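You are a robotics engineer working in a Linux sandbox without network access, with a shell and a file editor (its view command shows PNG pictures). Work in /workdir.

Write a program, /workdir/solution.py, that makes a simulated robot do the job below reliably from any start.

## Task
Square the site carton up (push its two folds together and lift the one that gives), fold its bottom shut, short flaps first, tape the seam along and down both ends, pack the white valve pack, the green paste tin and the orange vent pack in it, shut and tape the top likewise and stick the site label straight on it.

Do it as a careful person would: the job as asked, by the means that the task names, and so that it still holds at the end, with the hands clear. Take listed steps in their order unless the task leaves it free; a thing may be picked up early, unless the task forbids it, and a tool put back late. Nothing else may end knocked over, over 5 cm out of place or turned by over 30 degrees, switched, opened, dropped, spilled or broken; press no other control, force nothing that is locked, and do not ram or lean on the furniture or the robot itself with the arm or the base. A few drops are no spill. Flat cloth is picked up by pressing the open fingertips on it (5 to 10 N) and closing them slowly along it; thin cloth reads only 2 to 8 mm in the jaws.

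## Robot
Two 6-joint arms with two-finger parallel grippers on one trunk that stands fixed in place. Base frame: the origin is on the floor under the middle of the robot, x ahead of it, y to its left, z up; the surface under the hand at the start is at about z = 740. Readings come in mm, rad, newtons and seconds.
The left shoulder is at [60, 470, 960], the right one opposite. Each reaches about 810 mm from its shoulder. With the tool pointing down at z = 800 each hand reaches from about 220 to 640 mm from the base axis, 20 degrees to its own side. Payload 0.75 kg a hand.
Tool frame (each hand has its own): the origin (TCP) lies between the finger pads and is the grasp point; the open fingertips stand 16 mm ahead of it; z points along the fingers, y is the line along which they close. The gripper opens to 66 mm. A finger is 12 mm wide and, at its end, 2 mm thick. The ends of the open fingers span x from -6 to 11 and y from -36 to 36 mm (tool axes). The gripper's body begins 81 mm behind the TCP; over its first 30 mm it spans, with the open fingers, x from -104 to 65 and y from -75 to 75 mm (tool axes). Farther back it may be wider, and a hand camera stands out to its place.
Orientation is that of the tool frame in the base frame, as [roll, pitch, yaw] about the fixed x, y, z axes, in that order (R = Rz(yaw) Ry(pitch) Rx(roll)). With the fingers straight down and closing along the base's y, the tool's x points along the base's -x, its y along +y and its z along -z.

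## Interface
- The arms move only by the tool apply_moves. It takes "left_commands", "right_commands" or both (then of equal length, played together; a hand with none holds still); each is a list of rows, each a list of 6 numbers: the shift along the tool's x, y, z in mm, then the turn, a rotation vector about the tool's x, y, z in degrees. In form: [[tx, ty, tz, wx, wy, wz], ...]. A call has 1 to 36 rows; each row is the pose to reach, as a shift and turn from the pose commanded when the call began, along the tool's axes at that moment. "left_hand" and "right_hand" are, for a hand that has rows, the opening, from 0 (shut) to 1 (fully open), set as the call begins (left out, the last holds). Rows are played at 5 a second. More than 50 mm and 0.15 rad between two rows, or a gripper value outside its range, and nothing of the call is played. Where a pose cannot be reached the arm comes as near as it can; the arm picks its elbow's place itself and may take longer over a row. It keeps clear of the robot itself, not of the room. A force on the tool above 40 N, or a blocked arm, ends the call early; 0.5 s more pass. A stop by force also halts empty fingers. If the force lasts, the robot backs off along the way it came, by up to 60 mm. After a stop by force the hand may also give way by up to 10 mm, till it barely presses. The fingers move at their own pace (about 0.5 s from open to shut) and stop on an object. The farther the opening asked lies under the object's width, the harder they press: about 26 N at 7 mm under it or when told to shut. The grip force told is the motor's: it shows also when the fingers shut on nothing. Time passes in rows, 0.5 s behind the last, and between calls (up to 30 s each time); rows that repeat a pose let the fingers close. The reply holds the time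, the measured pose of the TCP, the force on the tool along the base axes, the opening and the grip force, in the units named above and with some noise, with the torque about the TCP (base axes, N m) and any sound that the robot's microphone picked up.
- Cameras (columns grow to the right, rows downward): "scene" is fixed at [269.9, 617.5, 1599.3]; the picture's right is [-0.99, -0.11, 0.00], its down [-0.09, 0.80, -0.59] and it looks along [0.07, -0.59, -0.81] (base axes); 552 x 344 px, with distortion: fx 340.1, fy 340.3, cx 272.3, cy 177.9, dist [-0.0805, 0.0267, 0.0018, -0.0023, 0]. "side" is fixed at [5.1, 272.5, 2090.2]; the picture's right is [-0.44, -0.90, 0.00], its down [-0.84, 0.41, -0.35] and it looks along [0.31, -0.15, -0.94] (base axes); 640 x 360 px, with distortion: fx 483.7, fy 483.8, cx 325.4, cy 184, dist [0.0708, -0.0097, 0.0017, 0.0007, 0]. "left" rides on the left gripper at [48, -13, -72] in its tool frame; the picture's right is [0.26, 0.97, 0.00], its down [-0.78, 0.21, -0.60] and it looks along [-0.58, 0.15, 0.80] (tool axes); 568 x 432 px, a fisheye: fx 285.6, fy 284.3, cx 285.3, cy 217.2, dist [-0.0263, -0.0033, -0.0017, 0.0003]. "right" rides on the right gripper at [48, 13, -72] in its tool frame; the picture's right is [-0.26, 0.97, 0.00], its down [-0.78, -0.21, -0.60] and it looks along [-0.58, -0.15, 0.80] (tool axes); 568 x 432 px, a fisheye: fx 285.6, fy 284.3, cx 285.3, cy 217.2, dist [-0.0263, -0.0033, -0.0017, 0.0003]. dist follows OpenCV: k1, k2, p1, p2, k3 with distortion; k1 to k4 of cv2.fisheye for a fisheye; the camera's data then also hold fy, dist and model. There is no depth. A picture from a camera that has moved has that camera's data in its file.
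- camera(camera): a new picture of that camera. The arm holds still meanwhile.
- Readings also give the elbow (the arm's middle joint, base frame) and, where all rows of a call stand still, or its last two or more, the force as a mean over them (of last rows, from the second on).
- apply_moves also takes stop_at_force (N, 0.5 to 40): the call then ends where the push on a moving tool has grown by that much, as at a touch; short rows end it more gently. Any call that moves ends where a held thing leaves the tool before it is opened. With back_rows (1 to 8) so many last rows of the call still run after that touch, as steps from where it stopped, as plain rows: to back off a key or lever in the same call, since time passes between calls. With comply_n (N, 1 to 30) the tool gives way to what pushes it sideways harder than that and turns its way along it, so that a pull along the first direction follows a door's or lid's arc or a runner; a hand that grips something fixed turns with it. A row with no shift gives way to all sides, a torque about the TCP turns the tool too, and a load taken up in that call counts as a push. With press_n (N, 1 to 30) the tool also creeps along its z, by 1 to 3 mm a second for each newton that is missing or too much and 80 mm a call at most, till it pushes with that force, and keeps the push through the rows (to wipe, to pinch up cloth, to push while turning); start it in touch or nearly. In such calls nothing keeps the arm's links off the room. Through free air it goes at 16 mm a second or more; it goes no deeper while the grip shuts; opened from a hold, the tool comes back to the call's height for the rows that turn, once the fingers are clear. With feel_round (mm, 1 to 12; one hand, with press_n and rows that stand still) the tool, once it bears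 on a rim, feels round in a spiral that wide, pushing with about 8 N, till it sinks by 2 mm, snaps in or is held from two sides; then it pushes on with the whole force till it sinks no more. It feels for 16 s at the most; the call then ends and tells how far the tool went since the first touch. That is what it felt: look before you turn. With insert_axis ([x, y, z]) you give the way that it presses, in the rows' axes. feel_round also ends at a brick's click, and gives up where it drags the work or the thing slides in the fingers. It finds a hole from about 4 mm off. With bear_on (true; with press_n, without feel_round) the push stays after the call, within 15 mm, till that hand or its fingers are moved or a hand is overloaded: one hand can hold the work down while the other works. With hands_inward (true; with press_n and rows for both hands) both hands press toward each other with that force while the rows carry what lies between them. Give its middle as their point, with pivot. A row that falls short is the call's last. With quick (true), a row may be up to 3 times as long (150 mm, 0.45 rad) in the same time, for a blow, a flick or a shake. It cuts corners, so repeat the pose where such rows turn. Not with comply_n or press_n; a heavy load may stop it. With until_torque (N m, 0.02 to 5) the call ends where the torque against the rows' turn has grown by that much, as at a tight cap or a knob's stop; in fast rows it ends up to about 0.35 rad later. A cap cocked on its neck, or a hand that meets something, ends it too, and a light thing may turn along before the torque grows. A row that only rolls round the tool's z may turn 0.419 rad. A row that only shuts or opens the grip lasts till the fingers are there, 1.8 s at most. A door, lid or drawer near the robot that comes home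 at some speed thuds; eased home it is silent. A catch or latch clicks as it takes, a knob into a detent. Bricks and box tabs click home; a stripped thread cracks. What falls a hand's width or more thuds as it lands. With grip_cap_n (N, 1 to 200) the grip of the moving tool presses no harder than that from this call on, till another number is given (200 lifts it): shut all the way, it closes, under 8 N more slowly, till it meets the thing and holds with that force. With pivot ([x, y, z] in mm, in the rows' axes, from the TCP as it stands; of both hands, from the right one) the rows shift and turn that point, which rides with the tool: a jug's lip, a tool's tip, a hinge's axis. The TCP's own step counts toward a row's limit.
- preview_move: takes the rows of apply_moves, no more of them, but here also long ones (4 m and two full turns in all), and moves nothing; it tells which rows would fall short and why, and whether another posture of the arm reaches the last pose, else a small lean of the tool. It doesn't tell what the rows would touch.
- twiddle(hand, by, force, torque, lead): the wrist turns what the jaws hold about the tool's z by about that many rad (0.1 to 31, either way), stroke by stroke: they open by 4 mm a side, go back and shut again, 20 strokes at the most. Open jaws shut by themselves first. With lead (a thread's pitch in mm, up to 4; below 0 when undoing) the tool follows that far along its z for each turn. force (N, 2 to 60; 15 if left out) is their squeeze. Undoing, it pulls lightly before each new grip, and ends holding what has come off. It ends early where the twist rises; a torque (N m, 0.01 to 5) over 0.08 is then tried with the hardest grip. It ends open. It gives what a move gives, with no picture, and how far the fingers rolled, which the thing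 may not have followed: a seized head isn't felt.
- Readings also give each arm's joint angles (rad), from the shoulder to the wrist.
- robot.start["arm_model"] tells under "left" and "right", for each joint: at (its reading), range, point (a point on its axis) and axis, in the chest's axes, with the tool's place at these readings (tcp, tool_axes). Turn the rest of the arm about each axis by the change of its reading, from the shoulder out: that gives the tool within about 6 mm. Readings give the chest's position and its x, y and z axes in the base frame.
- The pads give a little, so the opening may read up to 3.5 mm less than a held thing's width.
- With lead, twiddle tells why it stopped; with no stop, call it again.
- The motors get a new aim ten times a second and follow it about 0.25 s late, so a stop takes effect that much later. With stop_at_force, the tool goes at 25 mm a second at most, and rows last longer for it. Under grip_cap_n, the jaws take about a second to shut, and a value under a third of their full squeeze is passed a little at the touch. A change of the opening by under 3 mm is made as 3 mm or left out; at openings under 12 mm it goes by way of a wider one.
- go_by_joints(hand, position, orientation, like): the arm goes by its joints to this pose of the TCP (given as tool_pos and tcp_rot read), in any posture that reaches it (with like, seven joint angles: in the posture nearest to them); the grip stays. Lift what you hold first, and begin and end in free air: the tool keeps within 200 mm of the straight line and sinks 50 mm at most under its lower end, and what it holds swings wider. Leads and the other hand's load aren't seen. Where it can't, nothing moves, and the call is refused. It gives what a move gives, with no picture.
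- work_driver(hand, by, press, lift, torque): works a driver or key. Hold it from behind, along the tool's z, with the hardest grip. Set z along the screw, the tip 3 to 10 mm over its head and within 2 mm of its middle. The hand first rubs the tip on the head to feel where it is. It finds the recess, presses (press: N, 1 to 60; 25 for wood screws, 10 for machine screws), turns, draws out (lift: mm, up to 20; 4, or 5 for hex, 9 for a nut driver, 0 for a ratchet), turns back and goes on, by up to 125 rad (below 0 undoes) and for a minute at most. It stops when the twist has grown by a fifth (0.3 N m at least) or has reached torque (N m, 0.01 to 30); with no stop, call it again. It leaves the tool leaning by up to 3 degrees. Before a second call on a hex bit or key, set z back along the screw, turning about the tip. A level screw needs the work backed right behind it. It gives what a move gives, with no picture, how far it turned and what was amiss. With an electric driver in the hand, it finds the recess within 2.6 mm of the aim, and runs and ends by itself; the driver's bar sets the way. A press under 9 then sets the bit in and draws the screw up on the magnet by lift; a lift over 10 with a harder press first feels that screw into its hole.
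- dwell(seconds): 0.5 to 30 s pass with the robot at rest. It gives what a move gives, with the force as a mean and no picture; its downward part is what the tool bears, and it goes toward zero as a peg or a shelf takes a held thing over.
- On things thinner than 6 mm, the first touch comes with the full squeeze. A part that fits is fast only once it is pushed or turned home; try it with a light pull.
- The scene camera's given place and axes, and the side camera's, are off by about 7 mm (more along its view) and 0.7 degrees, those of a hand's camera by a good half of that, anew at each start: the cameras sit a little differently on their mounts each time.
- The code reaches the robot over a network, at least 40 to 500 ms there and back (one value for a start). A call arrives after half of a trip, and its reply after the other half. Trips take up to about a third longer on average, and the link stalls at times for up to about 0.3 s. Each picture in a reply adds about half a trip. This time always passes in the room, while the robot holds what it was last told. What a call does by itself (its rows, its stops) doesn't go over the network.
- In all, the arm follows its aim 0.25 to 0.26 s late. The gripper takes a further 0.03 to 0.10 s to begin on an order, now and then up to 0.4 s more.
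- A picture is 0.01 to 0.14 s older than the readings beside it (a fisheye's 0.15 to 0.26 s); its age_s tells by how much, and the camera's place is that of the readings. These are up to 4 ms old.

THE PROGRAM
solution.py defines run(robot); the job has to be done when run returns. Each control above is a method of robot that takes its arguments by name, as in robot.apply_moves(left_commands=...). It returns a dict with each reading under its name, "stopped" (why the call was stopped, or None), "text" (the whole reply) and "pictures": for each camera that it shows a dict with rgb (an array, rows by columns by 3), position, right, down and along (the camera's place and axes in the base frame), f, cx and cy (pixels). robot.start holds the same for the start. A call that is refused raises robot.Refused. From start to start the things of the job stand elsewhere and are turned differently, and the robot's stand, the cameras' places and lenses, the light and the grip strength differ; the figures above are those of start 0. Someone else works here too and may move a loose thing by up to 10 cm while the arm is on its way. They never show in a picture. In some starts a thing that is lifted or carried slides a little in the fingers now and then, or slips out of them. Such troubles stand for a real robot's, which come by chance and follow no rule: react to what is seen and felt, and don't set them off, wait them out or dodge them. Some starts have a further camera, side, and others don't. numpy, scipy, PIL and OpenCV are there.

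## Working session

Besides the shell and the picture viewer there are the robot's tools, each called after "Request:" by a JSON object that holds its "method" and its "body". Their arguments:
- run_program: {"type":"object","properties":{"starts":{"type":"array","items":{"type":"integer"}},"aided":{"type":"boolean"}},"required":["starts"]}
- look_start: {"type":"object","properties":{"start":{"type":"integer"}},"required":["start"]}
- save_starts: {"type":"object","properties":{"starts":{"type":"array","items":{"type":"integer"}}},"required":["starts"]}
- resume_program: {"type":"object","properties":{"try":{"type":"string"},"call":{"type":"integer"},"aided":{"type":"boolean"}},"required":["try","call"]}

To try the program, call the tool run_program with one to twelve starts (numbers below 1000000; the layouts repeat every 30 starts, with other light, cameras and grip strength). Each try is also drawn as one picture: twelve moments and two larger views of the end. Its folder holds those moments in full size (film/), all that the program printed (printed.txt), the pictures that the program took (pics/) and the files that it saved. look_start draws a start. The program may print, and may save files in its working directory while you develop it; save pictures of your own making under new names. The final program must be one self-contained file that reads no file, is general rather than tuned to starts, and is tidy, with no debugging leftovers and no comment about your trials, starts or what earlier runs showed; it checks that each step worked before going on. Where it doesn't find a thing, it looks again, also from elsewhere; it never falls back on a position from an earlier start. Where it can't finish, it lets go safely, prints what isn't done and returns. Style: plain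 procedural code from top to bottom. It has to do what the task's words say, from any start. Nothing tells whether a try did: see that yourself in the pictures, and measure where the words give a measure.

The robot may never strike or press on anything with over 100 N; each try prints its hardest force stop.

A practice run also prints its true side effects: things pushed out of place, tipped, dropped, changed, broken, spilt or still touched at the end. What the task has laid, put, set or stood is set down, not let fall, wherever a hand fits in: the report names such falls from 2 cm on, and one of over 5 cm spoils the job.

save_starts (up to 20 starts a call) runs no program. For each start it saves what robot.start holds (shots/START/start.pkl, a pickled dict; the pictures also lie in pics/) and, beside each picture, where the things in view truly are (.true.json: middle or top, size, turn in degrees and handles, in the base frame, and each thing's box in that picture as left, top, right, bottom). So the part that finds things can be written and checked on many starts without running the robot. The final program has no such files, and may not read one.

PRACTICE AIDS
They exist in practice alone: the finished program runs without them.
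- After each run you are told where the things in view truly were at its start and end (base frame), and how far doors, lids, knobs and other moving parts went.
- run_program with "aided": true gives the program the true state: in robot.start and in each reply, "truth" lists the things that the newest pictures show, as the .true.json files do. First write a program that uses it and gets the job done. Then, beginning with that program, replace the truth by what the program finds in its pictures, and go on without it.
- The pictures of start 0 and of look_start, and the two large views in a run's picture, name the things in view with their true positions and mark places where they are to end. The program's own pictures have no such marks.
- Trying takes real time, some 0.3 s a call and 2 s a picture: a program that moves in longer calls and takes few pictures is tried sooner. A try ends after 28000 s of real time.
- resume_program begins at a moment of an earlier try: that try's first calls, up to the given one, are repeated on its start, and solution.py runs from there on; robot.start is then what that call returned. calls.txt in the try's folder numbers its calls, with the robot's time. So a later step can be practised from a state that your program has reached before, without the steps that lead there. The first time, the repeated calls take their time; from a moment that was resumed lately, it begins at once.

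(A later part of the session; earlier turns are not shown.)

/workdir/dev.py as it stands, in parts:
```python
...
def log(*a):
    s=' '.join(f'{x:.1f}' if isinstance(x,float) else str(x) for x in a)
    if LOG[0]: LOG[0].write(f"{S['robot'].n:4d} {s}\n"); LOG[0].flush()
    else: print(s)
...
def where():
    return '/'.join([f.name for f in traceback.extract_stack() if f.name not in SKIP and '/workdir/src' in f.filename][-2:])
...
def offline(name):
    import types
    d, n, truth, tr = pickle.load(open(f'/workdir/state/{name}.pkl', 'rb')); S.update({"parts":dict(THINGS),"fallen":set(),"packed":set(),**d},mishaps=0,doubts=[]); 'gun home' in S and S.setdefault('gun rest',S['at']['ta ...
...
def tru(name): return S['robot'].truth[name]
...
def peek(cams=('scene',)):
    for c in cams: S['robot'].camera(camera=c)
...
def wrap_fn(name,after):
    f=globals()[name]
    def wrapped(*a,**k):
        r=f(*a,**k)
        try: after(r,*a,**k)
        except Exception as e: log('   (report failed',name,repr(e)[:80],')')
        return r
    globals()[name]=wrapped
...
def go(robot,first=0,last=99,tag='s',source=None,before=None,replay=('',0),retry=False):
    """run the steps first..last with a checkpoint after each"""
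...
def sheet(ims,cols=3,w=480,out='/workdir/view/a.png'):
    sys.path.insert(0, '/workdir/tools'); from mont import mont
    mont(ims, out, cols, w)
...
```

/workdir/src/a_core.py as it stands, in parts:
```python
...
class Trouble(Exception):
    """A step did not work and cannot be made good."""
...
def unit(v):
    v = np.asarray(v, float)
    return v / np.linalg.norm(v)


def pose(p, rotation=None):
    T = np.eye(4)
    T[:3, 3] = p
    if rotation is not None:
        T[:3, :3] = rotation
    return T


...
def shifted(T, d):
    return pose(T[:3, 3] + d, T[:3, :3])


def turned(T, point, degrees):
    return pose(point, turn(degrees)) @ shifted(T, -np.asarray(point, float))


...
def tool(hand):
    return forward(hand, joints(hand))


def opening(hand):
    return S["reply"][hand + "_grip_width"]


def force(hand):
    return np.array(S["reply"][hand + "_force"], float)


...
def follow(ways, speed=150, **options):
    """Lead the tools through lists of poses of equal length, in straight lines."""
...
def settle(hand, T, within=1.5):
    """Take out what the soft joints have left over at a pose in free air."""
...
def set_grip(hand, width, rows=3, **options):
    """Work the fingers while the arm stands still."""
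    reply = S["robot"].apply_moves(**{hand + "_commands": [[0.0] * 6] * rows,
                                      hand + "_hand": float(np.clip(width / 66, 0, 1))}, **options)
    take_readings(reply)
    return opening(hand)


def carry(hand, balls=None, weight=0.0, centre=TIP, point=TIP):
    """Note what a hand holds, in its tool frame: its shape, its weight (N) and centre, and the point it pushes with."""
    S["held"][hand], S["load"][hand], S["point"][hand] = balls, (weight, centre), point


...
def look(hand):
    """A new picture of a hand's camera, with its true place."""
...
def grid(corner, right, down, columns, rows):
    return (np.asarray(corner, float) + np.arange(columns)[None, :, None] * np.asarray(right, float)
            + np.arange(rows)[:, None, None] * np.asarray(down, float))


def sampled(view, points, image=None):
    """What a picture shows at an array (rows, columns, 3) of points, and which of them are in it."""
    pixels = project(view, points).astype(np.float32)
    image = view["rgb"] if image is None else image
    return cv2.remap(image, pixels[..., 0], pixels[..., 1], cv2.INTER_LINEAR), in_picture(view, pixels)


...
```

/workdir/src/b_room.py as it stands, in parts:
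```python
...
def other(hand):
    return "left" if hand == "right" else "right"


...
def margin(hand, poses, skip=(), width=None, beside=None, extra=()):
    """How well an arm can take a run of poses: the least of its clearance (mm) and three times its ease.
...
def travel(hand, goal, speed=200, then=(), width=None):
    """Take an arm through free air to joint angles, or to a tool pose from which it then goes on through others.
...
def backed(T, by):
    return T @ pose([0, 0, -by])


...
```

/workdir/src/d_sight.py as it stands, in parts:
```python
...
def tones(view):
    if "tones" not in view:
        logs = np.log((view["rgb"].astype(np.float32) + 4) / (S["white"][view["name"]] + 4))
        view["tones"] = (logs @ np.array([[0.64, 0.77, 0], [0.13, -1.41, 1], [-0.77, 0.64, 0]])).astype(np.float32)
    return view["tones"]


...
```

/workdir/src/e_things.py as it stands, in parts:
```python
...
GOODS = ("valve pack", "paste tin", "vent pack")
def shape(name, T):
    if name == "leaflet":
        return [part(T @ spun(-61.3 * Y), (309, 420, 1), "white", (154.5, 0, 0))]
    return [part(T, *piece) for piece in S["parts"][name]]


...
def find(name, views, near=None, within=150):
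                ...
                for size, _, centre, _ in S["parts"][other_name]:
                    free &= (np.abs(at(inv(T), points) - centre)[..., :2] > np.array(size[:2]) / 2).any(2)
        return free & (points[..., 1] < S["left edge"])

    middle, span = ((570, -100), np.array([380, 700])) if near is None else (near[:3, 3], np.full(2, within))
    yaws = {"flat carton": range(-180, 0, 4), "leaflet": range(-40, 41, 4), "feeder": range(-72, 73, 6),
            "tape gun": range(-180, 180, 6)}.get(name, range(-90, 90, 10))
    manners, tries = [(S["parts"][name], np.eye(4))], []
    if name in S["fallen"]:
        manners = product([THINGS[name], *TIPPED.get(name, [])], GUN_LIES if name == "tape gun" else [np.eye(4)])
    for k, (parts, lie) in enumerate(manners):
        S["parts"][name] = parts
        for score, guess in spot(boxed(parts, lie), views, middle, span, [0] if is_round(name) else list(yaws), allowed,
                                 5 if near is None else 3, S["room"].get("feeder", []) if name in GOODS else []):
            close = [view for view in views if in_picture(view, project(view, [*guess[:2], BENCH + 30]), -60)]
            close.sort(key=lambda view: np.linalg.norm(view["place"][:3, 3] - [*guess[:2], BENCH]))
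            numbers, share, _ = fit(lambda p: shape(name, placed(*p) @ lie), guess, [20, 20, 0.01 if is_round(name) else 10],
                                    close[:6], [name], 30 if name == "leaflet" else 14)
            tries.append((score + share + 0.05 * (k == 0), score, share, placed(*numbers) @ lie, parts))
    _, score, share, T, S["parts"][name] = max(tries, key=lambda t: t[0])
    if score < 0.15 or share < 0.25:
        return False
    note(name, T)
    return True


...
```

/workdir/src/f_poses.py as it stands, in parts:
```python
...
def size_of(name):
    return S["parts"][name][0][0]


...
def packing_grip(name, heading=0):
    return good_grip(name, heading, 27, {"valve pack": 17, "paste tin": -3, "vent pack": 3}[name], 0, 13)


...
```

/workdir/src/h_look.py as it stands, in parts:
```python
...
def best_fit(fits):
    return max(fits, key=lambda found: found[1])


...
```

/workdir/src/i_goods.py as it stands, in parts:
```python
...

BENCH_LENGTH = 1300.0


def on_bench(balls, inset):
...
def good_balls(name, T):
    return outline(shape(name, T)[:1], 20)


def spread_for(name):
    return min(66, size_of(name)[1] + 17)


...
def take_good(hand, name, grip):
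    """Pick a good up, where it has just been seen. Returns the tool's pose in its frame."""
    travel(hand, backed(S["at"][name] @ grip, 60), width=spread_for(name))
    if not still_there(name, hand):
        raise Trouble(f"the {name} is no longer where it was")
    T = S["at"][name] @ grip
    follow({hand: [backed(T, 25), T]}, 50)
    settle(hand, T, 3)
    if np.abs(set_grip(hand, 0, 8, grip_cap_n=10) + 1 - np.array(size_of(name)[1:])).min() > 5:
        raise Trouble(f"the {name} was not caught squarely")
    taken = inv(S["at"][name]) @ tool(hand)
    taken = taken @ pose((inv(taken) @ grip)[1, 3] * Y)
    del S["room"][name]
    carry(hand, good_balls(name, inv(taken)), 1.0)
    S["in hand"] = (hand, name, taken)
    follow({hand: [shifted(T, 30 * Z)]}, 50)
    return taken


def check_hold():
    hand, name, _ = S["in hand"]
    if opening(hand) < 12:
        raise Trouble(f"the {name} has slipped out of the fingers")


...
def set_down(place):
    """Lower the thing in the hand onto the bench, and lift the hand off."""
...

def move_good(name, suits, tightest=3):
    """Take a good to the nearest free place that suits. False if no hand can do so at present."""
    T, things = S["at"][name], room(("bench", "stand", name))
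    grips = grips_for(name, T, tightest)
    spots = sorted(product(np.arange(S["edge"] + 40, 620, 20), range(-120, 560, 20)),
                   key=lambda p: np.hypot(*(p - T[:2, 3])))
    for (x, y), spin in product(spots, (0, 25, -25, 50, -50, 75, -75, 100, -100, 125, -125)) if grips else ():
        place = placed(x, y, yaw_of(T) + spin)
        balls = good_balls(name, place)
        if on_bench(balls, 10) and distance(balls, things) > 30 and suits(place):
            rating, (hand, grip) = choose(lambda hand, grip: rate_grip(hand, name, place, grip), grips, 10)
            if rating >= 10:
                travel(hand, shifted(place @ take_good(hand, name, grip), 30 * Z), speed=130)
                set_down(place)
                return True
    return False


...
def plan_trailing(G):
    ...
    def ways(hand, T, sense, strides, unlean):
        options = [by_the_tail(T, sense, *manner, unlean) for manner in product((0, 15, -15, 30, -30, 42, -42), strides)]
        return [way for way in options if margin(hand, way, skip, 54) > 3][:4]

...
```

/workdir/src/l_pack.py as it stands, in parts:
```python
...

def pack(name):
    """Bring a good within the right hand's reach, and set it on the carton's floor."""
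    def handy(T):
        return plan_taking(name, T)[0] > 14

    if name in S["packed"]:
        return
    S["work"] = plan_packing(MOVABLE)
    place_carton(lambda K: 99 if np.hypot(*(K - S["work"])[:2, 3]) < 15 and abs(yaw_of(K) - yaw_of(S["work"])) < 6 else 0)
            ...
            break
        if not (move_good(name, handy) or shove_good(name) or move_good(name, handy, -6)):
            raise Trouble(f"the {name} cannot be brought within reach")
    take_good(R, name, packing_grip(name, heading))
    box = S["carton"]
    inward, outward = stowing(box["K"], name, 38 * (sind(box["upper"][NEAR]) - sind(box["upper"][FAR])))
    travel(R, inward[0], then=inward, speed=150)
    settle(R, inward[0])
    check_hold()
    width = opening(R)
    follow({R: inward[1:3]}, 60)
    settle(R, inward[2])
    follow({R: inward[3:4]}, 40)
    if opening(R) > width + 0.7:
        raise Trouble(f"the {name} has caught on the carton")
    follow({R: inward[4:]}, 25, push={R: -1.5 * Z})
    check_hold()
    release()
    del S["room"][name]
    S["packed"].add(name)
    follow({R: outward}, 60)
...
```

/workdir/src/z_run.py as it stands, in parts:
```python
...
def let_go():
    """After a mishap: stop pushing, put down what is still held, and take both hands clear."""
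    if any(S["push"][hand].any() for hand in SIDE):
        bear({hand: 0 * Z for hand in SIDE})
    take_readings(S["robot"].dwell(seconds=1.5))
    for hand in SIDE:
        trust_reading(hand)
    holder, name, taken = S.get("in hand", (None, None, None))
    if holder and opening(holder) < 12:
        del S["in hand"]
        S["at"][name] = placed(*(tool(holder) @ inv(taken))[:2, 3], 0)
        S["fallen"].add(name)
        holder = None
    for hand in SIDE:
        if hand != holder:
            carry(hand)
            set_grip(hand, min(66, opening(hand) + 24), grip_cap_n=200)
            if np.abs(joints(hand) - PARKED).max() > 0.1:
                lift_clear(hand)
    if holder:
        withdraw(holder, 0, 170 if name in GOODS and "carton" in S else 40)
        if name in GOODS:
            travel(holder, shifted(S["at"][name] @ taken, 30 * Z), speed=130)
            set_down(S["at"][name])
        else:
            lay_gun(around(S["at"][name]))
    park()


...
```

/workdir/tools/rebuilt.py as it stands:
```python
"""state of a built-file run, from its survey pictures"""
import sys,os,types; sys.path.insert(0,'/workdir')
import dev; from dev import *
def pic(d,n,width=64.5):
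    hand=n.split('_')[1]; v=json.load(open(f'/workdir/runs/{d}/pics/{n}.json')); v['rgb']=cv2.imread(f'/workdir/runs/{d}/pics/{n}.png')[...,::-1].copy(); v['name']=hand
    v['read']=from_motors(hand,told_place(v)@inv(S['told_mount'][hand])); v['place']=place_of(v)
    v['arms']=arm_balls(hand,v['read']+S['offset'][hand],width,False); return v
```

View /workdir/view/sheet.png

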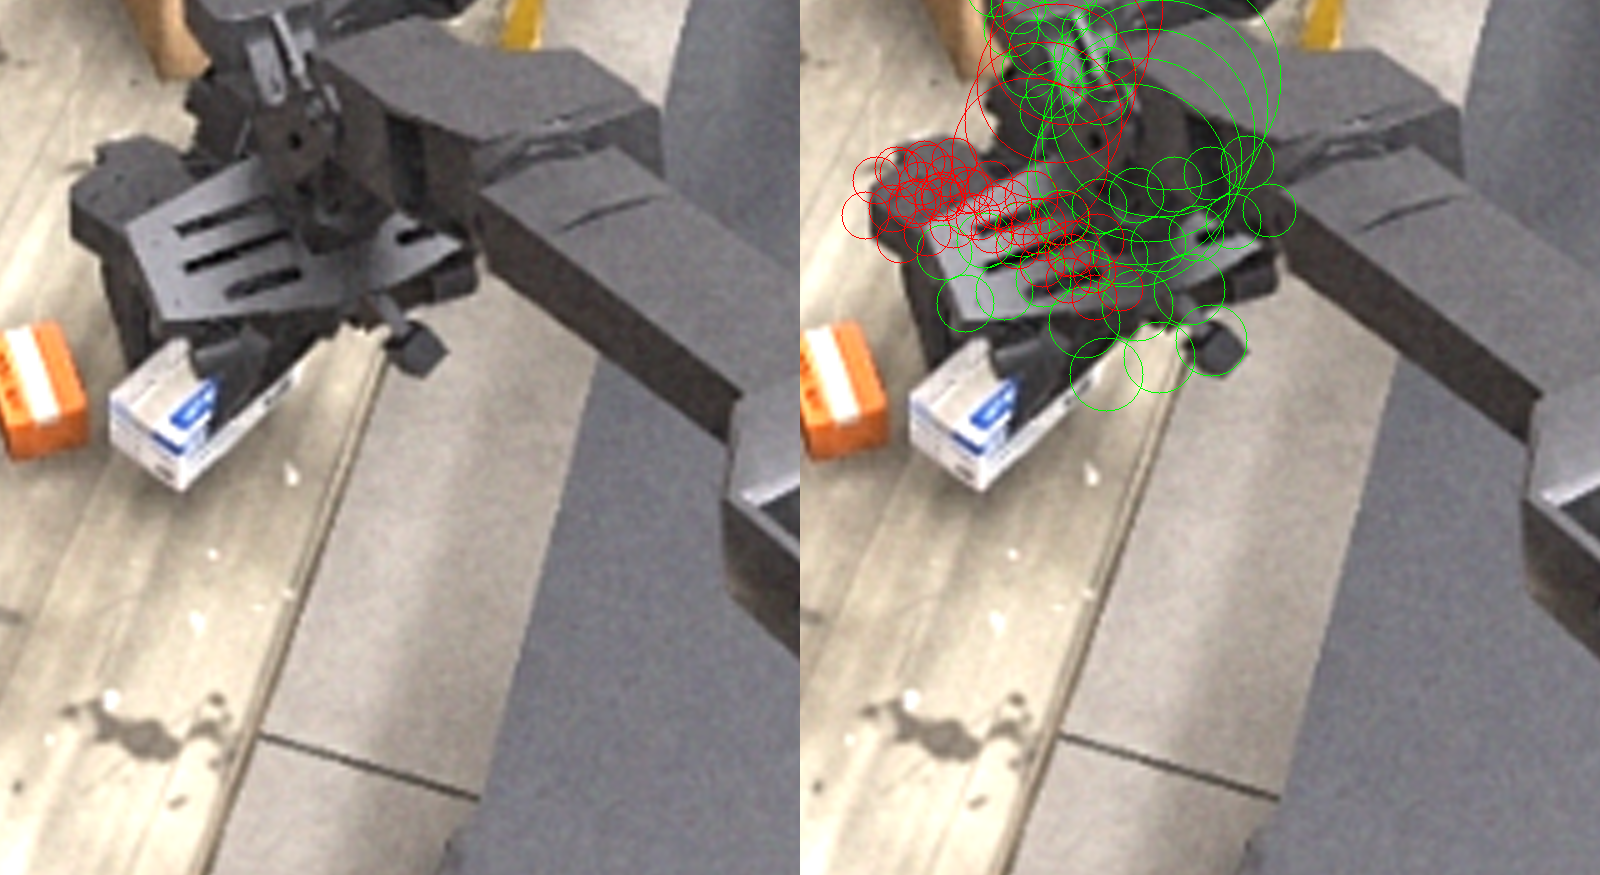

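```bash
cd /workdir; cp -r src old/src_097; cat > /tmp/t3.py <<'EOF'
import sys; sys.path.insert(0,'/workdir/tools')
from rebuilt import *
offline('s119_7')
def top_print(view, name, taken, swing=0, rim=0):
    length, width, height = size_of(name)
    T = view['place'] @ inv(S['mount'][R]) @ turned(np.eye(4), TIP, -swing * Y) @ inv(taken)
    points = grid([length / 2 - 70 - rim, -width / 2 - rim, height], X, Y, 70 + 2 * rim, width + 2 * rim)
    return cv2.GaussianBlur(sampled(view, at(T, points), tones(view))[0], (0, 0), 1.5)
g=packing_grip('valve pack'); ref=top_print(pic('103_start119','472_right'),'valve pack',g); ims=[]
for d,n in(('103_start119','481_right'),('103_start119','487_right'),('101_start119','471_right'),('104_start117','474_right')):
    v=pic(d,n); sc=[cv2.matchTemplate(top_print(v,'valve pack',g,a,10),ref,cv2.TM_CCOEFF_NORMED).max() for a in range(-10,130,10)]; print(n,(100*np.array(sc)).round())
    ims.append(top_print(v,'valve pack',g,10*np.argmax(sc)-10,10))
cv2.imwrite('view/sheet.png',cv2.resize(np.clip(128+100*np.hstack(ims),0,255).astype(np.uint8),None,fx=3,fy=3))
EOF
python3 /tmp/t3.py; grep -n "def size_of" -A3 src/*.py; ls data/routes_*
```

```text
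481_right [84. 99. 91. 83. 79. 75. 72. 70. 68. 67. 65. 63. 63. 63.]
487_right [59. 54. 49. 48. 46. 47. 47. 48. 48. 48. 48. 40. 38. 48.]
471_right [63. 65. 65. 66. 71. 73. 74. 76. 78. 77. 72. 66. 65. 63.]
474_right [49. 60. 60. 61. 61. 62. 62. 62. 62. 62. 61. 60. 59. 61.]
src/f_poses.py:100:def size_of(name):
src/f_poses.py-101-    return S["parts"][name][0][0]
src/f_poses.py-102-
src/f_poses.py-103-
data/routes_094_start61.pkl
data/routes_094_start69.pkl
data/routes_094_start73.pkl
data/routes_094_start78.pkl
data/routes_096_start62.pkl
data/routes_096_start63.pkl
data/routes_096_start65.pkl
data/routes_096_start66.pkl
data/routes_096_start67.pkl
data/routes_096_start68.pkl
data/routes_096_start72.pkl
data/routes_096_start75.pkl
data/routes_096_start76.pkl
data/routes_096_start77.pkl
data/routes_096_start79.pkl
data/routes_096_start82.pkl
```

```bash
cd /workdir; cat > /tmp/t3.py <<'EOF'
import sys; sys.path.insert(0,'/workdir/tools')
from rebuilt import *
name='valve pack'
for st,d,n in(('s119_7','103_start119','481_right'),('s119_7','103_start119','487_right'),('s119_7','101_start119','471_right'),('s117_7','104_start117','474_right')):
    offline(st); taken=packing_grip(name); S['room'].pop(name); v=pic(d,n,47.5); T=v['place']@inv(S['mount'][R])
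    def varied(p): return taken @ turned(pose(p[:3]),TIP,p[3]*Y)
    t=time.time(); tries=[fit(lambda p: shape(name,T@inv(varied(p))),[0,0,0,a],[5,2,5,8],[v],CARTON,12,5) for a in range(0,125,15)]
    print(n,'%.1fs'%(time.time()-t),' '.join('%.0f:%.2f'%(x[0][3],x[1]) for x in tries),max(tries,key=lambda t:t[1])[0])
EOF
python3 /tmp/t3.py
```

```text
481_right 0.1s 4:0.76 18:0.41 25:0.21 43:0.12 62:0.15 70:0.19 87:0.17 107:0.15 120:0.10 [-1.6 -0.2 -0.8  4. ]
487_right 0.1s -4:0.24 15:0.18 31:0.17 45:0.17 58:0.12 74:0.12 97:0.24 118:0.77 118:0.83 [  8.1   0.1  -1.5 118.4]
471_right 0.1s 0:0.15 14:0.17 30:0.16 71:0.50 79:0.87 82:0.77 85:0.74 91:0.67 119:0.37 [ 5.5  0.1 -2.2 79.2]
474_right 0.1s 0:0.77 14:0.52 27:0.24 46:0.21 62:0.23 71:0.32 91:0.10 105:0.10 120:0.09 [-0.7  0.1 -0.8  0.2]
```

```bash
cd /workdir; python3 - <<'EOF'
def sub(f,a,b):
    s=open(f).read(); assert s.count(a)==1,(f,a,s.count(a)); open(f,'w').write(s.replace(a,b))
sub('src/e_things.py','''    if name in S["fallen"]:
        manners''','''    favour = 0.15 if name == "vent pack" else 0.05  # for standing as it should; the vent pack's stripe lowers its score
    if name in S["fallen"] or (name in GOODS and S["mishaps"]):
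        manners''')
sub('src/e_things.py','score + share + 0.05 * (k == 0)','score + share + favour * (k == 0)')
sub('src/i_goods.py','''    travel(hand, backed(S["at"][name] @ grip, 60), width=spread_for(name))
''','''    travel(other(hand), PARKED)
    travel(hand, backed(S["at"][name] @ grip, 60), width=spread_for(name))
''')
sub('src/i_goods.py','''    if np.abs(set_grip(hand, 0, 8, grip_cap_n=10) + 1''','''    if np.abs(set_grip(hand, 0, 8, grip_cap_n=SQUEEZE[name]) + 1''')
sub('src/i_goods.py','''BENCH_LENGTH = 1300.0
''','''BENCH_LENGTH = 1300.0
SQUEEZE = {"valve pack": 16, "paste tin": 10, "vent pack": 10}  # N
''')
sub('src/i_goods.py','''def move_good(name, suits''','''def set_back():
    """Return the good in the hand to where it stood; on an arc, so that it lies flat even if it has swung down."""
    hand, name, taken = S["in hand"]
    T = S["at"][name] @ taken
    behind = unit(T[:3, 0] * [1, 1, 0])
    way = [shifted(T, back * behind + rise * Z) for back, rise in ((62, 70), (62, 50), (35, 45), (15, 34), (0, 20))]
    if S["held"][hand][:, 2].max() < 60 or margin(hand, way, ("bench",)) < 0:
        way = [shifted(T, 70 * Z), way[-1]]
    travel(hand, way[0], speed=130)
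    follow({hand: way[1:]}, 40)
    set_down(S["at"][name])


def move_good(name, suits''')
sub('src/z_run.py','''            travel(holder, shifted(S["at"][name] @ taken, 30 * Z), speed=130)
            set_down(S["at"][name])
''','''            set_back()
''')
sub('src/l_pack.py','''def pack(name):''','''def check_swing():
    """Look whether the valve pack, which is held off its middle, has swung down in the right hand's jaws."""
    def hanging(p):
        return inv(taken @ turned(pose(p[:3]), TIP, p[3] * Y))

    check_hold()
    _, name, taken = S["in hand"]
    if name == "valve pack":
        views = [look(R)]
        tries = [fit(lambda p: shape(name, tool(R) @ hanging(p)), [0, 0, 0, angle], [5, 2, 5, 8], views, CARTON, 12, 5)
                 for angle in range(0, 121, 15)]
        numbers, share, _ = best_fit(tries)
        if numbers[3] > 20 and share > tries[0][1] + 0.2:
            carry(R, good_balls(name, hanging(numbers)), 1.0)
            raise Trouble(f"the {name} has swung down in the fingers")


def pack(name):''')
sub('src/l_pack.py','''    check_hold()
    width = opening(R)
    follow({R: inward[1:3]}, 60)
    settle(R, inward[2])
''','''    check_swing()
    width = opening(R)
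    follow({R: inward[1:3]}, 60)
    settle(R, inward[2])
    check_swing()
''')
EOF
python3 - <<'EOF'
import sys; sys.path.insert(0,'/workdir')
from dev import *
offline('s119_7')
for n in GOODS:
    print(n,good_balls(n,inv(packing_grip(n)))[:,2].max(),[round(good_balls(n,inv(packing_grip(n)@turned(np.eye(4),TIP,a*Y)))[:,2].max()) for a in (20,40,60,80,110)])
EOF
grep -n "CHECKPOINT s.*_7" runs/100_*/log.txt; sed -n '/== 7 /,/== 8 /p' runs/100_start91/log.txt | cut -c1-120
```

```text
valve pack 49.05743747352343 [44, 56, 76, 88, 90]
paste tin 46.82143392540715 [42, 45, 52, 54, 49]
vent pack 42.12243157930481 [37, 43, 54, 59, 58]
runs/100_start117/log.txt:45: 397 CHECKPOINT s117_7 100_start117 397
runs/100_start119/log.txt:49: 423 CHECKPOINT s119_7 100_start119 423
runs/100_start91/log.txt:44: 406 CHECKPOINT s91_7 100_start91 406
 406 == 7 pack the valve pack t=843
 412 place_carton share 0.88 K [ 395. -127.  792.] -117 err [0.5 0.1 0.5] [ 0.   0.1 -0.2] upper [-2.  1.  0.  1.] true 
 428 place_carton share 0.83 K [ 476. -273.  792.] -54 err [1.  0.2 0.3] [0.1 0.1 0.1] upper [ 0.  2.  1. -1.] true [ 0.
 435 pack valve pack True [282. 150.] -94 err [-0.1 -0.5] 0.0
 438 take_good valve pack True [281. 150.] -94 err [ 0.7 -0.3] 0.3
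 455 CHECKPOINT s91_8 100_start91 455
 455 == 8 pack the paste tin t=937
```

```bash
cd /workdir; python3 - <<'EOF'
def sub(f,a,b):
    s=open(f).read(); assert s.count(a)==1,(f,a,s.count(a)); open(f,'w').write(s.replace(a,b))
sub('src/i_goods.py','''    behind = unit(T[:3, 0] * [1, 1, 0])
''','''    behind = unit((S["at"][name][:3, 3] - at(T, TIP)) * [1, 1, 0])
''')
sub('src/i_goods.py','''    if S["held"][hand][:, 2].max() < 60 or margin(hand, way''','''    if margin(hand, way''')
EOF
cat > solution.py <<'EOF'
import sys; sys.path.insert(0,'/workdir')
import dev
from dev import *
def hook():
    f=dev.check_swing; n=[0]
    def show(tag):
        peek(('right',)); t=tru('white valve pack'); log(tag,t['centre'],t['yaw'],'tilt',t['tilt'],'seen',t['call']==S['robot'].n,'w',opening(R),'F',force(R))
    def provoked():
        n[0]+=1
        if n[0] in (1,2,4):
            set_grip(R,0,10,grip_cap_n=5 if n[0]!=2 else 6); set_grip(R,0,5,grip_cap_n=16)
        show('check %d'%n[0]); f()
    dev.check_swing=provoked
    g=dev.release
    def rel():
        show('before release'); g(); show('after release')
    dev.release=rel
    wrap_fn('best_fit',lambda r,*a:'check_swing' in where() and log('   swing fit',r[0],'%.2f'%r[1],' '.join('%.2f'%t[1] for t in a[0])))
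def run(robot): go(robot,7,7,before=hook,retry=True)
EOF
```

```text
(no output)
```

Request:
{"method": "resume_program", "body": {"try": "100_start91", "call": 406, "aided": true}}

```text
start 91: the program ran to its end; ended at 948 s after 59 calls; force stops 0; side effects: none; picture: runs/105_start91/film.png
truly, at the start (base frame, mm): site carton middle [291.0, -157.0, 742.0], turned -75.0 degrees; white valve pack middle [283.0, 148.0, 759.0], turned -95.0 degrees; site carton inside top [248.0, -169.0, 818.0], turned -75.0 degrees; green paste tin middle [378.0, 182.0, 758.0], turned 69.0 degrees; orange vent pack middle [307.0, 46.0, 756.0], turned -37.0 degrees; site label middle [499.0, 118.0, 815.0], turned -79.0 degrees; label feeder middle [524.0, 123.0, 777.0], turned -79.0 degrees; site carton left wall middle [282.0, -123.0, 748.0], turned to 2.0 degrees (shut 90.0, open 0.0); site carton left top flap middle [364.0, -101.0, 748.0], turned to 0.0 degrees (shut 90.0, open 0.0); site carton front top flap middle [377.0, -134.0, 742.0], turned to 0.0 degrees (shut 90.0, open 0.0); site carton left bottom flap middle [200.0, -145.0, 748.0], turned to 0.0 degrees (shut 90.0, open 0.0); site carton front bottom flap middle [205.0, -180.0, 742.0], turned to 0.0 degrees (shut 90.0, open 0.0); site carton back wall middle [329.0, -302.0, 751.0], turned to 178.0 degrees (shut 90.0, open 0.0); site carton back top flap middle [415.0, -279.0, 751.0], turned to 0.0 degrees (shut 90.0, open 0.0); site carton back bottom flap middle [244.0, -325.0, 751.0], turned to 0.0 degrees (shut 90.0, open 0.0)
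truly, at the end (base frame, mm): site carton middle [534.0, -232.0, 792.0], turned -54.0 degrees; white valve pack middle [448.0, -220.0, 766.0], turned -145.0 degrees; site carton inside top [472.0, -277.0, 748.0], turned -54.0 degrees; green paste tin middle [378.0, 182.0, 758.0], turned 69.0 degrees; orange vent pack middle [300.0, 259.0, 756.0], turned -13.0 degrees; site label middle [499.0, 118.0, 815.0], turned -79.0 degrees; site carton front top flap middle [534.0, -232.0, 881.0], turned to 0.6 degrees (shut 90.0, open 0.0); site carton back top flap middle [410.0, -321.0, 881.0], turned to 0.2 degrees (shut 90.0, open 0.0); site carton right top flap middle [537.0, -367.0, 877.0], turned to 0.0 degrees (shut 90.0, open 0.0); site carton left top flap middle [406.0, -186.0, 877.0], turned to -0.0 degrees (shut 90.0, open 0.0); site carton back wall middle [409.0, -321.0, 792.0], turned to 89.9 degrees (shut 90.0, open 0.0); site carton right wall middle [537.0, -367.0, 792.0], turned to 90.1 degrees (shut 90.0, open 0.0); site carton left wall middle [406.0, -186.0, 792.0], turned to 90.1 degrees (shut 90.0, open 0.0); site carton front bottom flap middle [503.0, -254.0, 742.0], turned to 90.1 degrees (shut 90.0, open 0.0); site carton right bottom flap middle [515.0, -336.0, 746.0], turned to 89.9 degrees (shut 90.0, open 0.0); site carton back bottom flap middle [440.0, -299.0, 742.0], turned to 90.2 degrees (shut 90.0, open 0.0)
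truly, parts that move: site carton left wall turns from 90 (shut) to 0 (open) degrees: 2 at the start, 2 to 135 on the way, 90.1 at the end; site carton left top flap turns from 90 (shut) to 0 (open) degrees: 0 at the start, -0.1 to 0 on the way, -0 at the end; site carton front top flap turns from 90 (shut) to 0 (open) degrees: 0 at the start, 0 to 6.4 on the way, 0.6 at the end; site carton left bottom flap turns from 90 (shut) to 0 (open) degrees: 0 at the start, 0 to 137.9 on the way, 89.8 at the end; site carton front bottom flap turns from 90 (shut) to 0 (open) degrees: 0 at the start, -4.1 to 90.3 on the way, 90.1 at the end; site carton back wall turns from 90 (shut) to 0 (open) degrees: 178 at the start, 45 to 178 on the way, 89.9 at the end; site carton back top flap turns from 90 (shut) to 0 (open) degrees: 0 at the start, -2.7 to 5.2 on the way, 0.2 at the end; site carton back bottom flap turns from 90 (shut) to 0 (open) degrees: 0 at the start, -0.4 to 90.3 on the way, 90.2 at the end
```

```bash
cd /workdir; cut -c1-170 runs/105_start91/log.txt
```

```text
 406 == 7 pack the valve pack t=843
 412 place_carton share 0.86 K [ 394. -128.  792.] -118 err [0.9 0.3 0.8] [ 0.   0.1 -0.2] upper [-1.  1. -0.  1.] true [ 0.  1. -0.  1.] shear -0/0
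 428 place_carton share 0.83 K [ 476. -272.  792.] -54 err [ 0.4 -0.   0.3] [0.  0.1 0. ] upper [ 0.  2.  1. -1.] true [ 0.  1. -0.  0.] shear -0/0
 435 pack valve pack True [282. 150.] -94 err [ 0.1 -0.7] 0.0
 439 take_good valve pack True [282. 150.] -94 err [ 0.4 -0.5] 0.2
 448 check 1 [471.0, -279.0, 950.0] -144.0 tilt 0 seen True w 47.1 F [-4.8 -2.4 -3.5]
 450    swing fit [ 0.7  0.1 -1.7  1.2] 0.73 0.73 0.73 0.29 0.21 0.13 0.18 0.12 0.05 0.09
 454 check 2 [479.0, -271.0, 811.0] -144.0 tilt 0 seen True w 47.1 F [ 0.9  0.4 -0.2]
 456    swing fit [ 1.5  0.1 -2.4  1.1] 0.72 0.72 0.66 0.58 0.29 0.17 0.20 0.22 0.04 0.05
 459 before release [450.0, -224.0, 778.0] -144.0 tilt 19 seen True w 47.1 F [-0.1 -1.   4.7]
 461 after release [448.0, -220.0, 766.0] -145.0 tilt 0 seen True w 65.1 F [-1.  -1.   1.4]
 465 CHECKPOINT s91_8 105_start91 465
 465 END t=947
```

```bash
cd /workdir; python3 - <<'EOF'
s=open('solution.py').read()
s=s.replace("""            set_grip(R,0,10,grip_cap_n=5 if n[0]!=2 else 6); set_grip(R,0,5,grip_cap_n=16)
""","""            for cap in (10,7,6,5,4,3.5,3,2.5,2):
                set_grip(R,0,8,grip_cap_n=cap); show('  cap %.1f %.1f'%(cap,S['reply']['right_finger_force']))
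                if tru('white valve pack')['tilt']>15: break
            set_grip(R,0,5,grip_cap_n=16)
""").replace("(1,2,4)","(1,3)")
open('solution.py','w').write(s)
EOF
cp solution.py tools/swing_stub.py
```

```text
(no output)
```

Request:
{"method": "resume_program", "body": {"try": "100_start91", "call": 406, "aided": true}}

```text
start 91: the program ran to its end; ended at 1255 s after 246 calls; force stops 0; side effects: none; picture: runs/106_start91/film.png
truly, at the start (base frame, mm): site carton middle [291.0, -157.0, 742.0], turned -75.0 degrees; white valve pack middle [283.0, 148.0, 759.0], turned -95.0 degrees; site carton inside top [248.0, -169.0, 818.0], turned -75.0 degrees; green paste tin middle [378.0, 182.0, 758.0], turned 69.0 degrees; orange vent pack middle [307.0, 46.0, 756.0], turned -37.0 degrees; site label middle [499.0, 118.0, 815.0], turned -79.0 degrees; label feeder middle [524.0, 123.0, 777.0], turned -79.0 degrees; site carton left wall middle [282.0, -123.0, 748.0], turned to 2.0 degrees (shut 90.0, open 0.0); site carton left top flap middle [364.0, -101.0, 748.0], turned to 0.0 degrees (shut 90.0, open 0.0); site carton front top flap middle [377.0, -134.0, 742.0], turned to 0.0 degrees (shut 90.0, open 0.0); site carton left bottom flap middle [200.0, -145.0, 748.0], turned to 0.0 degrees (shut 90.0, open 0.0); site carton front bottom flap middle [205.0, -180.0, 742.0], turned to 0.0 degrees (shut 90.0, open 0.0); site carton back wall middle [329.0, -302.0, 751.0], turned to 178.0 degrees (shut 90.0, open 0.0); site carton back top flap middle [415.0, -279.0, 751.0], turned to 0.0 degrees (shut 90.0, open 0.0); site carton back bottom flap middle [244.0, -325.0, 751.0], turned to 0.0 degrees (shut 90.0, open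 0.0)
truly, at the end (base frame, mm): site carton middle [535.0, -234.0, 792.0], turned -55.0 degrees; white valve pack middle [448.0, -223.0, 766.0], turned -143.0 degrees; site carton inside top [473.0, -278.0, 748.0], turned -55.0 degrees; green paste tin middle [378.0, 182.0, 758.0], turned 69.0 degrees; orange vent pack middle [301.0, 264.0, 756.0], turned -13.0 degrees; site label middle [499.0, 118.0, 815.0], turned -79.0 degrees; site carton front top flap middle [535.0, -234.0, 881.0], turned to 0.2 degrees (shut 90.0, open 0.0); site carton back top flap middle [410.0, -322.0, 881.0], turned to -0.0 degrees (shut 90.0, open 0.0); site carton right top flap middle [537.0, -369.0, 877.0], turned to 0.0 degrees (shut 90.0, open 0.0); site carton left top flap middle [408.0, -186.0, 877.0], turned to -0.0 degrees (shut 90.0, open 0.0); site carton back wall middle [410.0, -322.0, 792.0], turned to 89.9 degrees (shut 90.0, open 0.0); site carton right wall middle [537.0, -369.0, 792.0], turned to 90.1 degrees (shut 90.0, open 0.0); site carton left wall middle [408.0, -187.0, 792.0], turned to 90.1 degrees (shut 90.0, open 0.0); site carton front bottom flap middle [504.0, -256.0, 742.0], turned to 90.1 degrees (shut 90.0, open 0.0); site carton right bottom flap middle [515.0, -338.0, 746.0], turned to 89.8 degrees (shut 90.0, open 0.0); site carton back bottom flap middle [441.0, -300.0, 742.0], turned to 90.1 degrees (shut 90.0, open 0.0)
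truly, parts that move: site carton left wall turns from 90 (shut) to 0 (open) degrees: 2 at the start, 2 to 90.1 on the way, 90.1 at the end; site carton left top flap turns from 90 (shut) to 0 (open) degrees: 0 at the start, 0 to 0 on the way, -0 at the end; site carton front top flap turns from 90 (shut) to 0 (open) degrees: 0 at the start, 0 to 0.9 on the way, 0.2 at the end; site carton left bottom flap turns from 90 (shut) to 0 (open) degrees: 0 at the start, 0 to 89.9 on the way, 89.8 at the end; site carton front bottom flap turns from 90 (shut) to 0 (open) degrees: 0 at the start, 0 to 90.2 on the way, 90.1 at the end; site carton back wall turns from 90 (shut) to 0 (open) degrees: 178 at the start, 89.9 to 178 on the way, 89.9 at the end; site carton back top flap turns from 90 (shut) to 0 (open) degrees: 0 at the start, -0.1 to 1.3 on the way, -0 at the end; site carton back bottom flap turns from 90 (shut) to 0 (open) degrees: 0 at the start, 0 to 90.2 on the way, 90.1 at the end
```

```bash
cd /workdir; cut -c1-150 runs/106_start91/log.txt
```

```text
 406 == 7 pack the valve pack t=843
 412 place_carton share 0.87 K [ 394. -127.  792.] -118 err [0.8 0.1 0.7] [ 0.   0.1 -0.2] upper [-1.  1. -0.  1.] true [ 0.  1. -0.  1.] shear -0/0
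 428 place_carton share 0.83 K [ 476. -274.  792.] -54 err [ 0.9 -0.1  0.5] [-0.1  0.1 -0. ] upper [ 0.  2.  1. -2.] true [ 0.  1. -0. -0.] shear -0/0
 435 pack valve pack True [282. 150.] -94 err [ 0.1 -0.7] -0.1
 439 take_good valve pack True [281. 150.] -94 err [ 0.5 -0.3] 0.3
 448   cap 10.0 10.3 [472.0, -281.0, 951.0] -145.0 tilt 0 seen True w 47.4 F [-3.3 -1.6 -1.6]
 450   cap 7.0 7.3 [472.0, -280.0, 951.0] -145.0 tilt 0 seen True w 47.7 F [-4.  -1.2 -3.7]
 452   cap 6.0 7.1 [472.0, -280.0, 951.0] -145.0 tilt 0 seen True w 47.7 F [-4.2 -1.7 -3.3]
 454   cap 5.0 7.3 [472.0, -280.0, 951.0] -145.0 tilt 0 seen True w 47.7 F [-4.3 -1.3 -3.4]
 456   cap 4.0 3.6 [492.0, -265.0, 933.0] -145.0 tilt 67 seen True w 47.7 F [-7.1 -2.5 -3.6]
 458 check 1 [492.0, -265.0, 933.0] -145.0 tilt 67 seen True w 47.1 F [-5.8 -2.1 -2.3]
 460    swing fit [ 4.  -0.3 -0.8 70.2] 0.81 0.11 0.22 0.79 0.80 0.78 0.81 0.69 0.65 0.28
 460 Mishap: the valve pack has swung down in the fingers
 460    AT check_swing:33 < provoked:15 < pack:56 < attempt:85
 469 before release [282.0, 147.0, 759.0] -95.0 tilt 0 seen True w 47.4 F [-0.8 -4.2  9.2]
 471 after release [282.0, 147.0, 759.0] -95.0 tilt 0 seen True w 65.1 F [ 3.6  8.5 -0.1]
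 481 place_carton share 0.83 K [ 476. -274.  792.] -54 err [0.7 0.  0.4] [ 0.1  0.  -0.1] upper [-0.  2.  1. -1.] true [ 0.  1. -0. -0.] shear -0/0
 488 pack valve pack True [281. 149.] -95 err [ 0.2 -0.2] 0.6
 492 take_good valve pack True [280. 149.] -95 err [ 0.6 -0. ] 0.9
 500 check 2 [472.0, -278.0, 950.0] -144.0 tilt 1 seen True w 47.1 F [-2.8 -1.   0.1]
 502    swing fit [ 0.3  0.6 -1.8  1. ] 0.76 0.76 0.76 0.39 0.18 0.11 0.04 0.04 0.06 0.07
 506   cap 10.0 10.4 [484.0, -272.0, 813.0] -144.0 tilt 3 seen True w 47.4 F [-2.9 -1.2  1.2]
 508   cap 7.0 7.1 [484.0, -270.0, 812.0] -144.0 tilt 5 seen True w 47.7 F [-3.6 -0.9 -0.5]
 510   cap 6.0 6.9 [484.0, -270.0, 812.0] -144.0 tilt 5 seen True w 47.7 F [-4.3 -1.4 -1.3]
 512   cap 5.0 7.5 [484.0, -270.0, 812.0] -144.0 tilt 5 seen True w 47.7 F [-3.8 -1.2 -0.6]
 514   cap 4.0 3.6 [505.0, -256.0, 797.0] -144.0 tilt 70 seen True w 47.7 F [-6.9 -2.4 -1.1]
 516 check 3 [506.0, -255.0, 798.0] -143.0 tilt 70 seen True w 47.1 F [-1.8 -0.9  0.4]
 518    swing fit [12.6 -1.5 -9.2 69.7] 0.64 0.22 0.21 0.28 0.64 0.50 0.47 0.58 0.50 0.33
 518 Mishap: the valve pack has swung down in the fingers
 518    AT check_swing:33 < provoked:15 < pack:60 < attempt:85
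 527 before release [290.0, 178.0, 791.0] -96.0 tilt 59 seen True w 47.4 F [ 1.8  3.9 16.8]
 529 after release [291.0, 208.0, 778.0] -95.0 tilt 23 seen True w 65.4 F [-3.1 -8.2  2.5]
 539 place_carton share 0.90 K [ 476. -274.  791.] -54 err [1.2 0.2 1.1] [0.  0.  0.5] upper [ 1. -0.  1.  1.] true [ 0.  1. -0. -0.] shear -0/0
 546 pack valve pack True [290. 205.] 80 err [-1.8  3.6] 3.6
 550 take_good valve pack True [288. 206.] 82 err [0.2 2.9] 2.0
 557 before release [279.0, 141.0, 775.0] -99.0 tilt 21 seen True w 65.4 F [ 6.3 -1.5  2. ]
 559 after release [279.0, 146.0, 759.0] -99.0 tilt 0 seen True w 65.4 F [ 6.2 -0.4  1.1]
 568 pack valve pack True [278. 148.] 81 err [-0.3 -0. ] 0.8
 572 take_good valve pack True [278. 148.] 81 err [0.2 0. ] 0.9
 576   [stopped: stopped in row 7 (right hand): the held thing left the tool; the commanded pose is now the pack/travel ]
 576 Mishap: stopped in row 7 (right hand): the held thing left the tool; the commanded pose is now the measured one
 576    AT travel:169 < pack:54 < attempt:85
 590 gather share 0.91 K [ 476. -274.  791.] -54 err [1.2 0.2 1.1] [0.  0.  0.5] upper [1. 0. 1. 1.] true [ 0.  1. -0. -0.] shear -0/0
 618 place_carton share 0.93 K [ 476. -274.  791.] -55 err [1.5 0.6 0.9] [-0.   0.   0.6] upper [ 1. -0.  1.  2.] true [ 0.  1. -0. -0.] shear -0/0
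 625 pack valve pack True [328. 124.] 47 err [-0.4 -0.4] -0.0
 629 take_good valve pack True [327. 124.] 46 err [ 0.1 -0.7] 0.3
 635 check 4 [472.0, -278.0, 947.0] -145.0 tilt 5 seen True w 47.1 F [10.2  4.  -2.2]
 637    swing fit [ 0.2 -0.1 -1.1  5.1] 0.78 0.78 0.75 0.74 0.30 0.22 0.21 0.21 0.05 0.09
 641 check 5 [480.0, -272.0, 810.0] -145.0 tilt 4 seen True w 47.1 F [1.9 1.1 1.1]
 643    swing fit [ 1.   0.2 -2.6  4.6] 0.84 0.84 0.66 0.45 0.30 0.20 0.23 0.21 0.02 0.09
 646 before release [450.0, -226.0, 776.0] -146.0 tilt 19 seen True w 47.1 F [-5.1 -2.2  9.7]
 648 after release [448.0, -223.0, 766.0] -143.0 tilt 0 seen True w 65.1 F [-1.5 -1.   1.8]
 652 CHECKPOINT s91_8 106_start91 652
 652 END t=1255
```

```bash
cd /workdir; grep -E "^(46[2-9]|52[0-9]) " runs/106_start91/trace.txt; sed -i 's/((62, 70), (62, 50), (35, 45), (15, 34), (0, 20))/((66, 70), (66, 42), (40, 39), (18, 31), (0, 18))/' src/i_goods.py; sed -i 's/in (1,3)/in (1,3,5,6)/' solution.py
```

```text
462 dwell let_go:42  
463 apply_ let_go:54  L3 [ 357.  532. 1098.] F[7. 0. 4.] w66.0 
464 apply_ withdraw:185  R15 [ 488. -270. 1141.] F[-8. -3. -8.] w47.1 
465 apply_ travel:169  R23 [283. 102. 854.] F[-3. -6. -0.] w47.1 
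466 apply_ set_back:97  R17 [296. 168. 817.] F[-4. -8.  6.] w47.4 
467 apply_ set_down:80  R6 [289. 159. 781.] F[ -6. -12.   9.] w47.1 
468 apply_ set_down:82  R1 [291. 163. 780.] F[-1. -4.  9.] w47.4 
469 camera set_down:83 right 
520 dwell let_go:42  
521 apply_ let_go:54  L3 [ 358.  531. 1097.] F[-5. -0. -5.] w66.0 
522 apply_ withdraw:185  R15 [ 499. -263. 1002.] F[ 2.  0. -6.] w47.1 
523 apply_ travel:169  R14 [ 403. -174. 1170.] F[ 2.  0. -6.] w47.1 
524 apply_ travel:169  R20 [280.  93. 850.] F[-3. -7. -1.] w47.1 
525 apply_ set_back:97  R16 [297. 172. 827.] F[ -4. -11.   8.] w47.4 
526 apply_ set_down:80  R7 [296. 164. 807.] F[ 2.  4. 17.] w47.4 
527 camera set_down:83 right 
528 apply_ release:70  R3 [286. 152. 771.] F[-3. -8.  2.] w65.4 
529 camera set_down:83 right 
```

Request:
{"method": "resume_program", "body": {"try": "100_start91", "call": 406, "aided": true}}

```text
start 91: the program ran to its end; ended at 1296 s after 269 calls; force stops 0; side effects: none; picture: runs/107_start91/film.png
truly, at the start (base frame, mm): site carton middle [291.0, -157.0, 742.0], turned -75.0 degrees; white valve pack middle [283.0, 148.0, 759.0], turned -95.0 degrees; site carton inside top [248.0, -169.0, 818.0], turned -75.0 degrees; green paste tin middle [378.0, 182.0, 758.0], turned 69.0 degrees; orange vent pack middle [307.0, 46.0, 756.0], turned -37.0 degrees; site label middle [499.0, 118.0, 815.0], turned -79.0 degrees; label feeder middle [524.0, 123.0, 777.0], turned -79.0 degrees; site carton left wall middle [282.0, -123.0, 748.0], turned to 2.0 degrees (shut 90.0, open 0.0); site carton left top flap middle [364.0, -101.0, 748.0], turned to 0.0 degrees (shut 90.0, open 0.0); site carton front top flap middle [377.0, -134.0, 742.0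], turned to 0.0 degrees (shut 90.0, open 0.0); site carton left bottom flap middle [200.0, -145.0, 748.0], turned to 0.0 degrees (shut 90.0, open 0.0); site carton front bottom flap middle [205.0, -180.0, 742.0], turned to 0.0 degrees (shut 90.0, open 0.0); site carton back wall middle [329.0, -302.0, 751.0], turned to 178.0 degrees (shut 90.0, open 0.0); site carton back top flap middle [415.0, -279.0, 751.0], turned to 0.0 degrees (shut 90.0, open 0.0); site carton back bottom flap middle [244.0, -325.0, 751.0], turned to 0.0 degrees (shut 90.0, open 0.0)
truly, at the end (base frame, mm): site carton middle [535.0, -232.0, 792.0], turned -54.0 degrees; white valve pack middle [445.0, -225.0, 766.0], turned -140.0 degrees; site carton inside top [473.0, -277.0, 748.0], turned -54.0 degrees; green paste tin middle [378.0, 182.0, 758.0], turned 69.0 degrees; orange vent pack middle [300.0, 259.0, 756.0], turned -13.0 degrees; site label middle [499.0, 118.0, 815.0], turned -79.0 degrees; site carton front top flap middle [535.0, -232.0, 881.0], turned to -0.2 degrees (shut 90.0, open 0.0); site carton back top flap middle [410.0, -321.0, 881.0], turned to 0.0 degrees (shut 90.0, open 0.0); site carton right top flap middle [538.0, -367.0, 877.0], turned to 0.0 degrees (shut 90.0, open 0.0); site carton left top flap middle [407.0, -186.0, 877.0], turned to -0.0 degrees (shut 90.0, open 0.0); site carton back wall middle [410.0, -321.0, 792.0], turned to 89.9 degrees (shut 90.0, open 0.0); site carton right wall middle [538.0, -367.0, 792.0], turned to 90.1 degrees (shut 90.0, open 0.0); site carton left wall middle [407.0, -186.0, 792.0], turned to 90.1 degrees (shut 90.0, open 0.0); site carton front bottom flap middle [504.0, -254.0, 742.0], turned to 90.1 degrees (shut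 90.0, open 0.0); site carton right bottom flap middle [516.0, -336.0, 746.0], turned to 89.9 degrees (shut 90.0, open 0.0); site carton back bottom flap middle [441.0, -299.0, 742.0], turned to 90.2 degrees (shut 90.0, open 0.0)
truly, parts that move: site carton left wall turns from 90 (shut) to 0 (open) degrees: 2 at the start, 2 to 90.1 on the way, 90.1 at the end; site carton left top flap turns from 90 (shut) to 0 (open) degrees: 0 at the start, 0 to 0 on the way, -0 at the end; site carton front top flap turns from 90 (shut) to 0 (open) degrees: 0 at the start, -0.2 to 0.9 on the way, -0.2 at the end; site carton left bottom flap turns from 90 (shut) to 0 (open) degrees: 0 at the start, 0 to 89.9 on the way, 89.8 at the end; site carton front bottom flap turns from 90 (shut) to 0 (open) degrees: 0 at the start, 0 to 90.2 on the way, 90.1 at the end; site carton back wall turns from 90 (shut) to 0 (open) degrees: 178 at the start, 89.9 to 178 on the way, 89.9 at the end; site carton back top flap turns from 90 (shut) to 0 (open) degrees: 0 at the start, 0 to 1.2 on the way, 0 at the end; site carton back bottom flap turns from 90 (shut) to 0 (open) degrees: 0 at the start, 0 to 90.2 on the way, 90.2 at the end
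```

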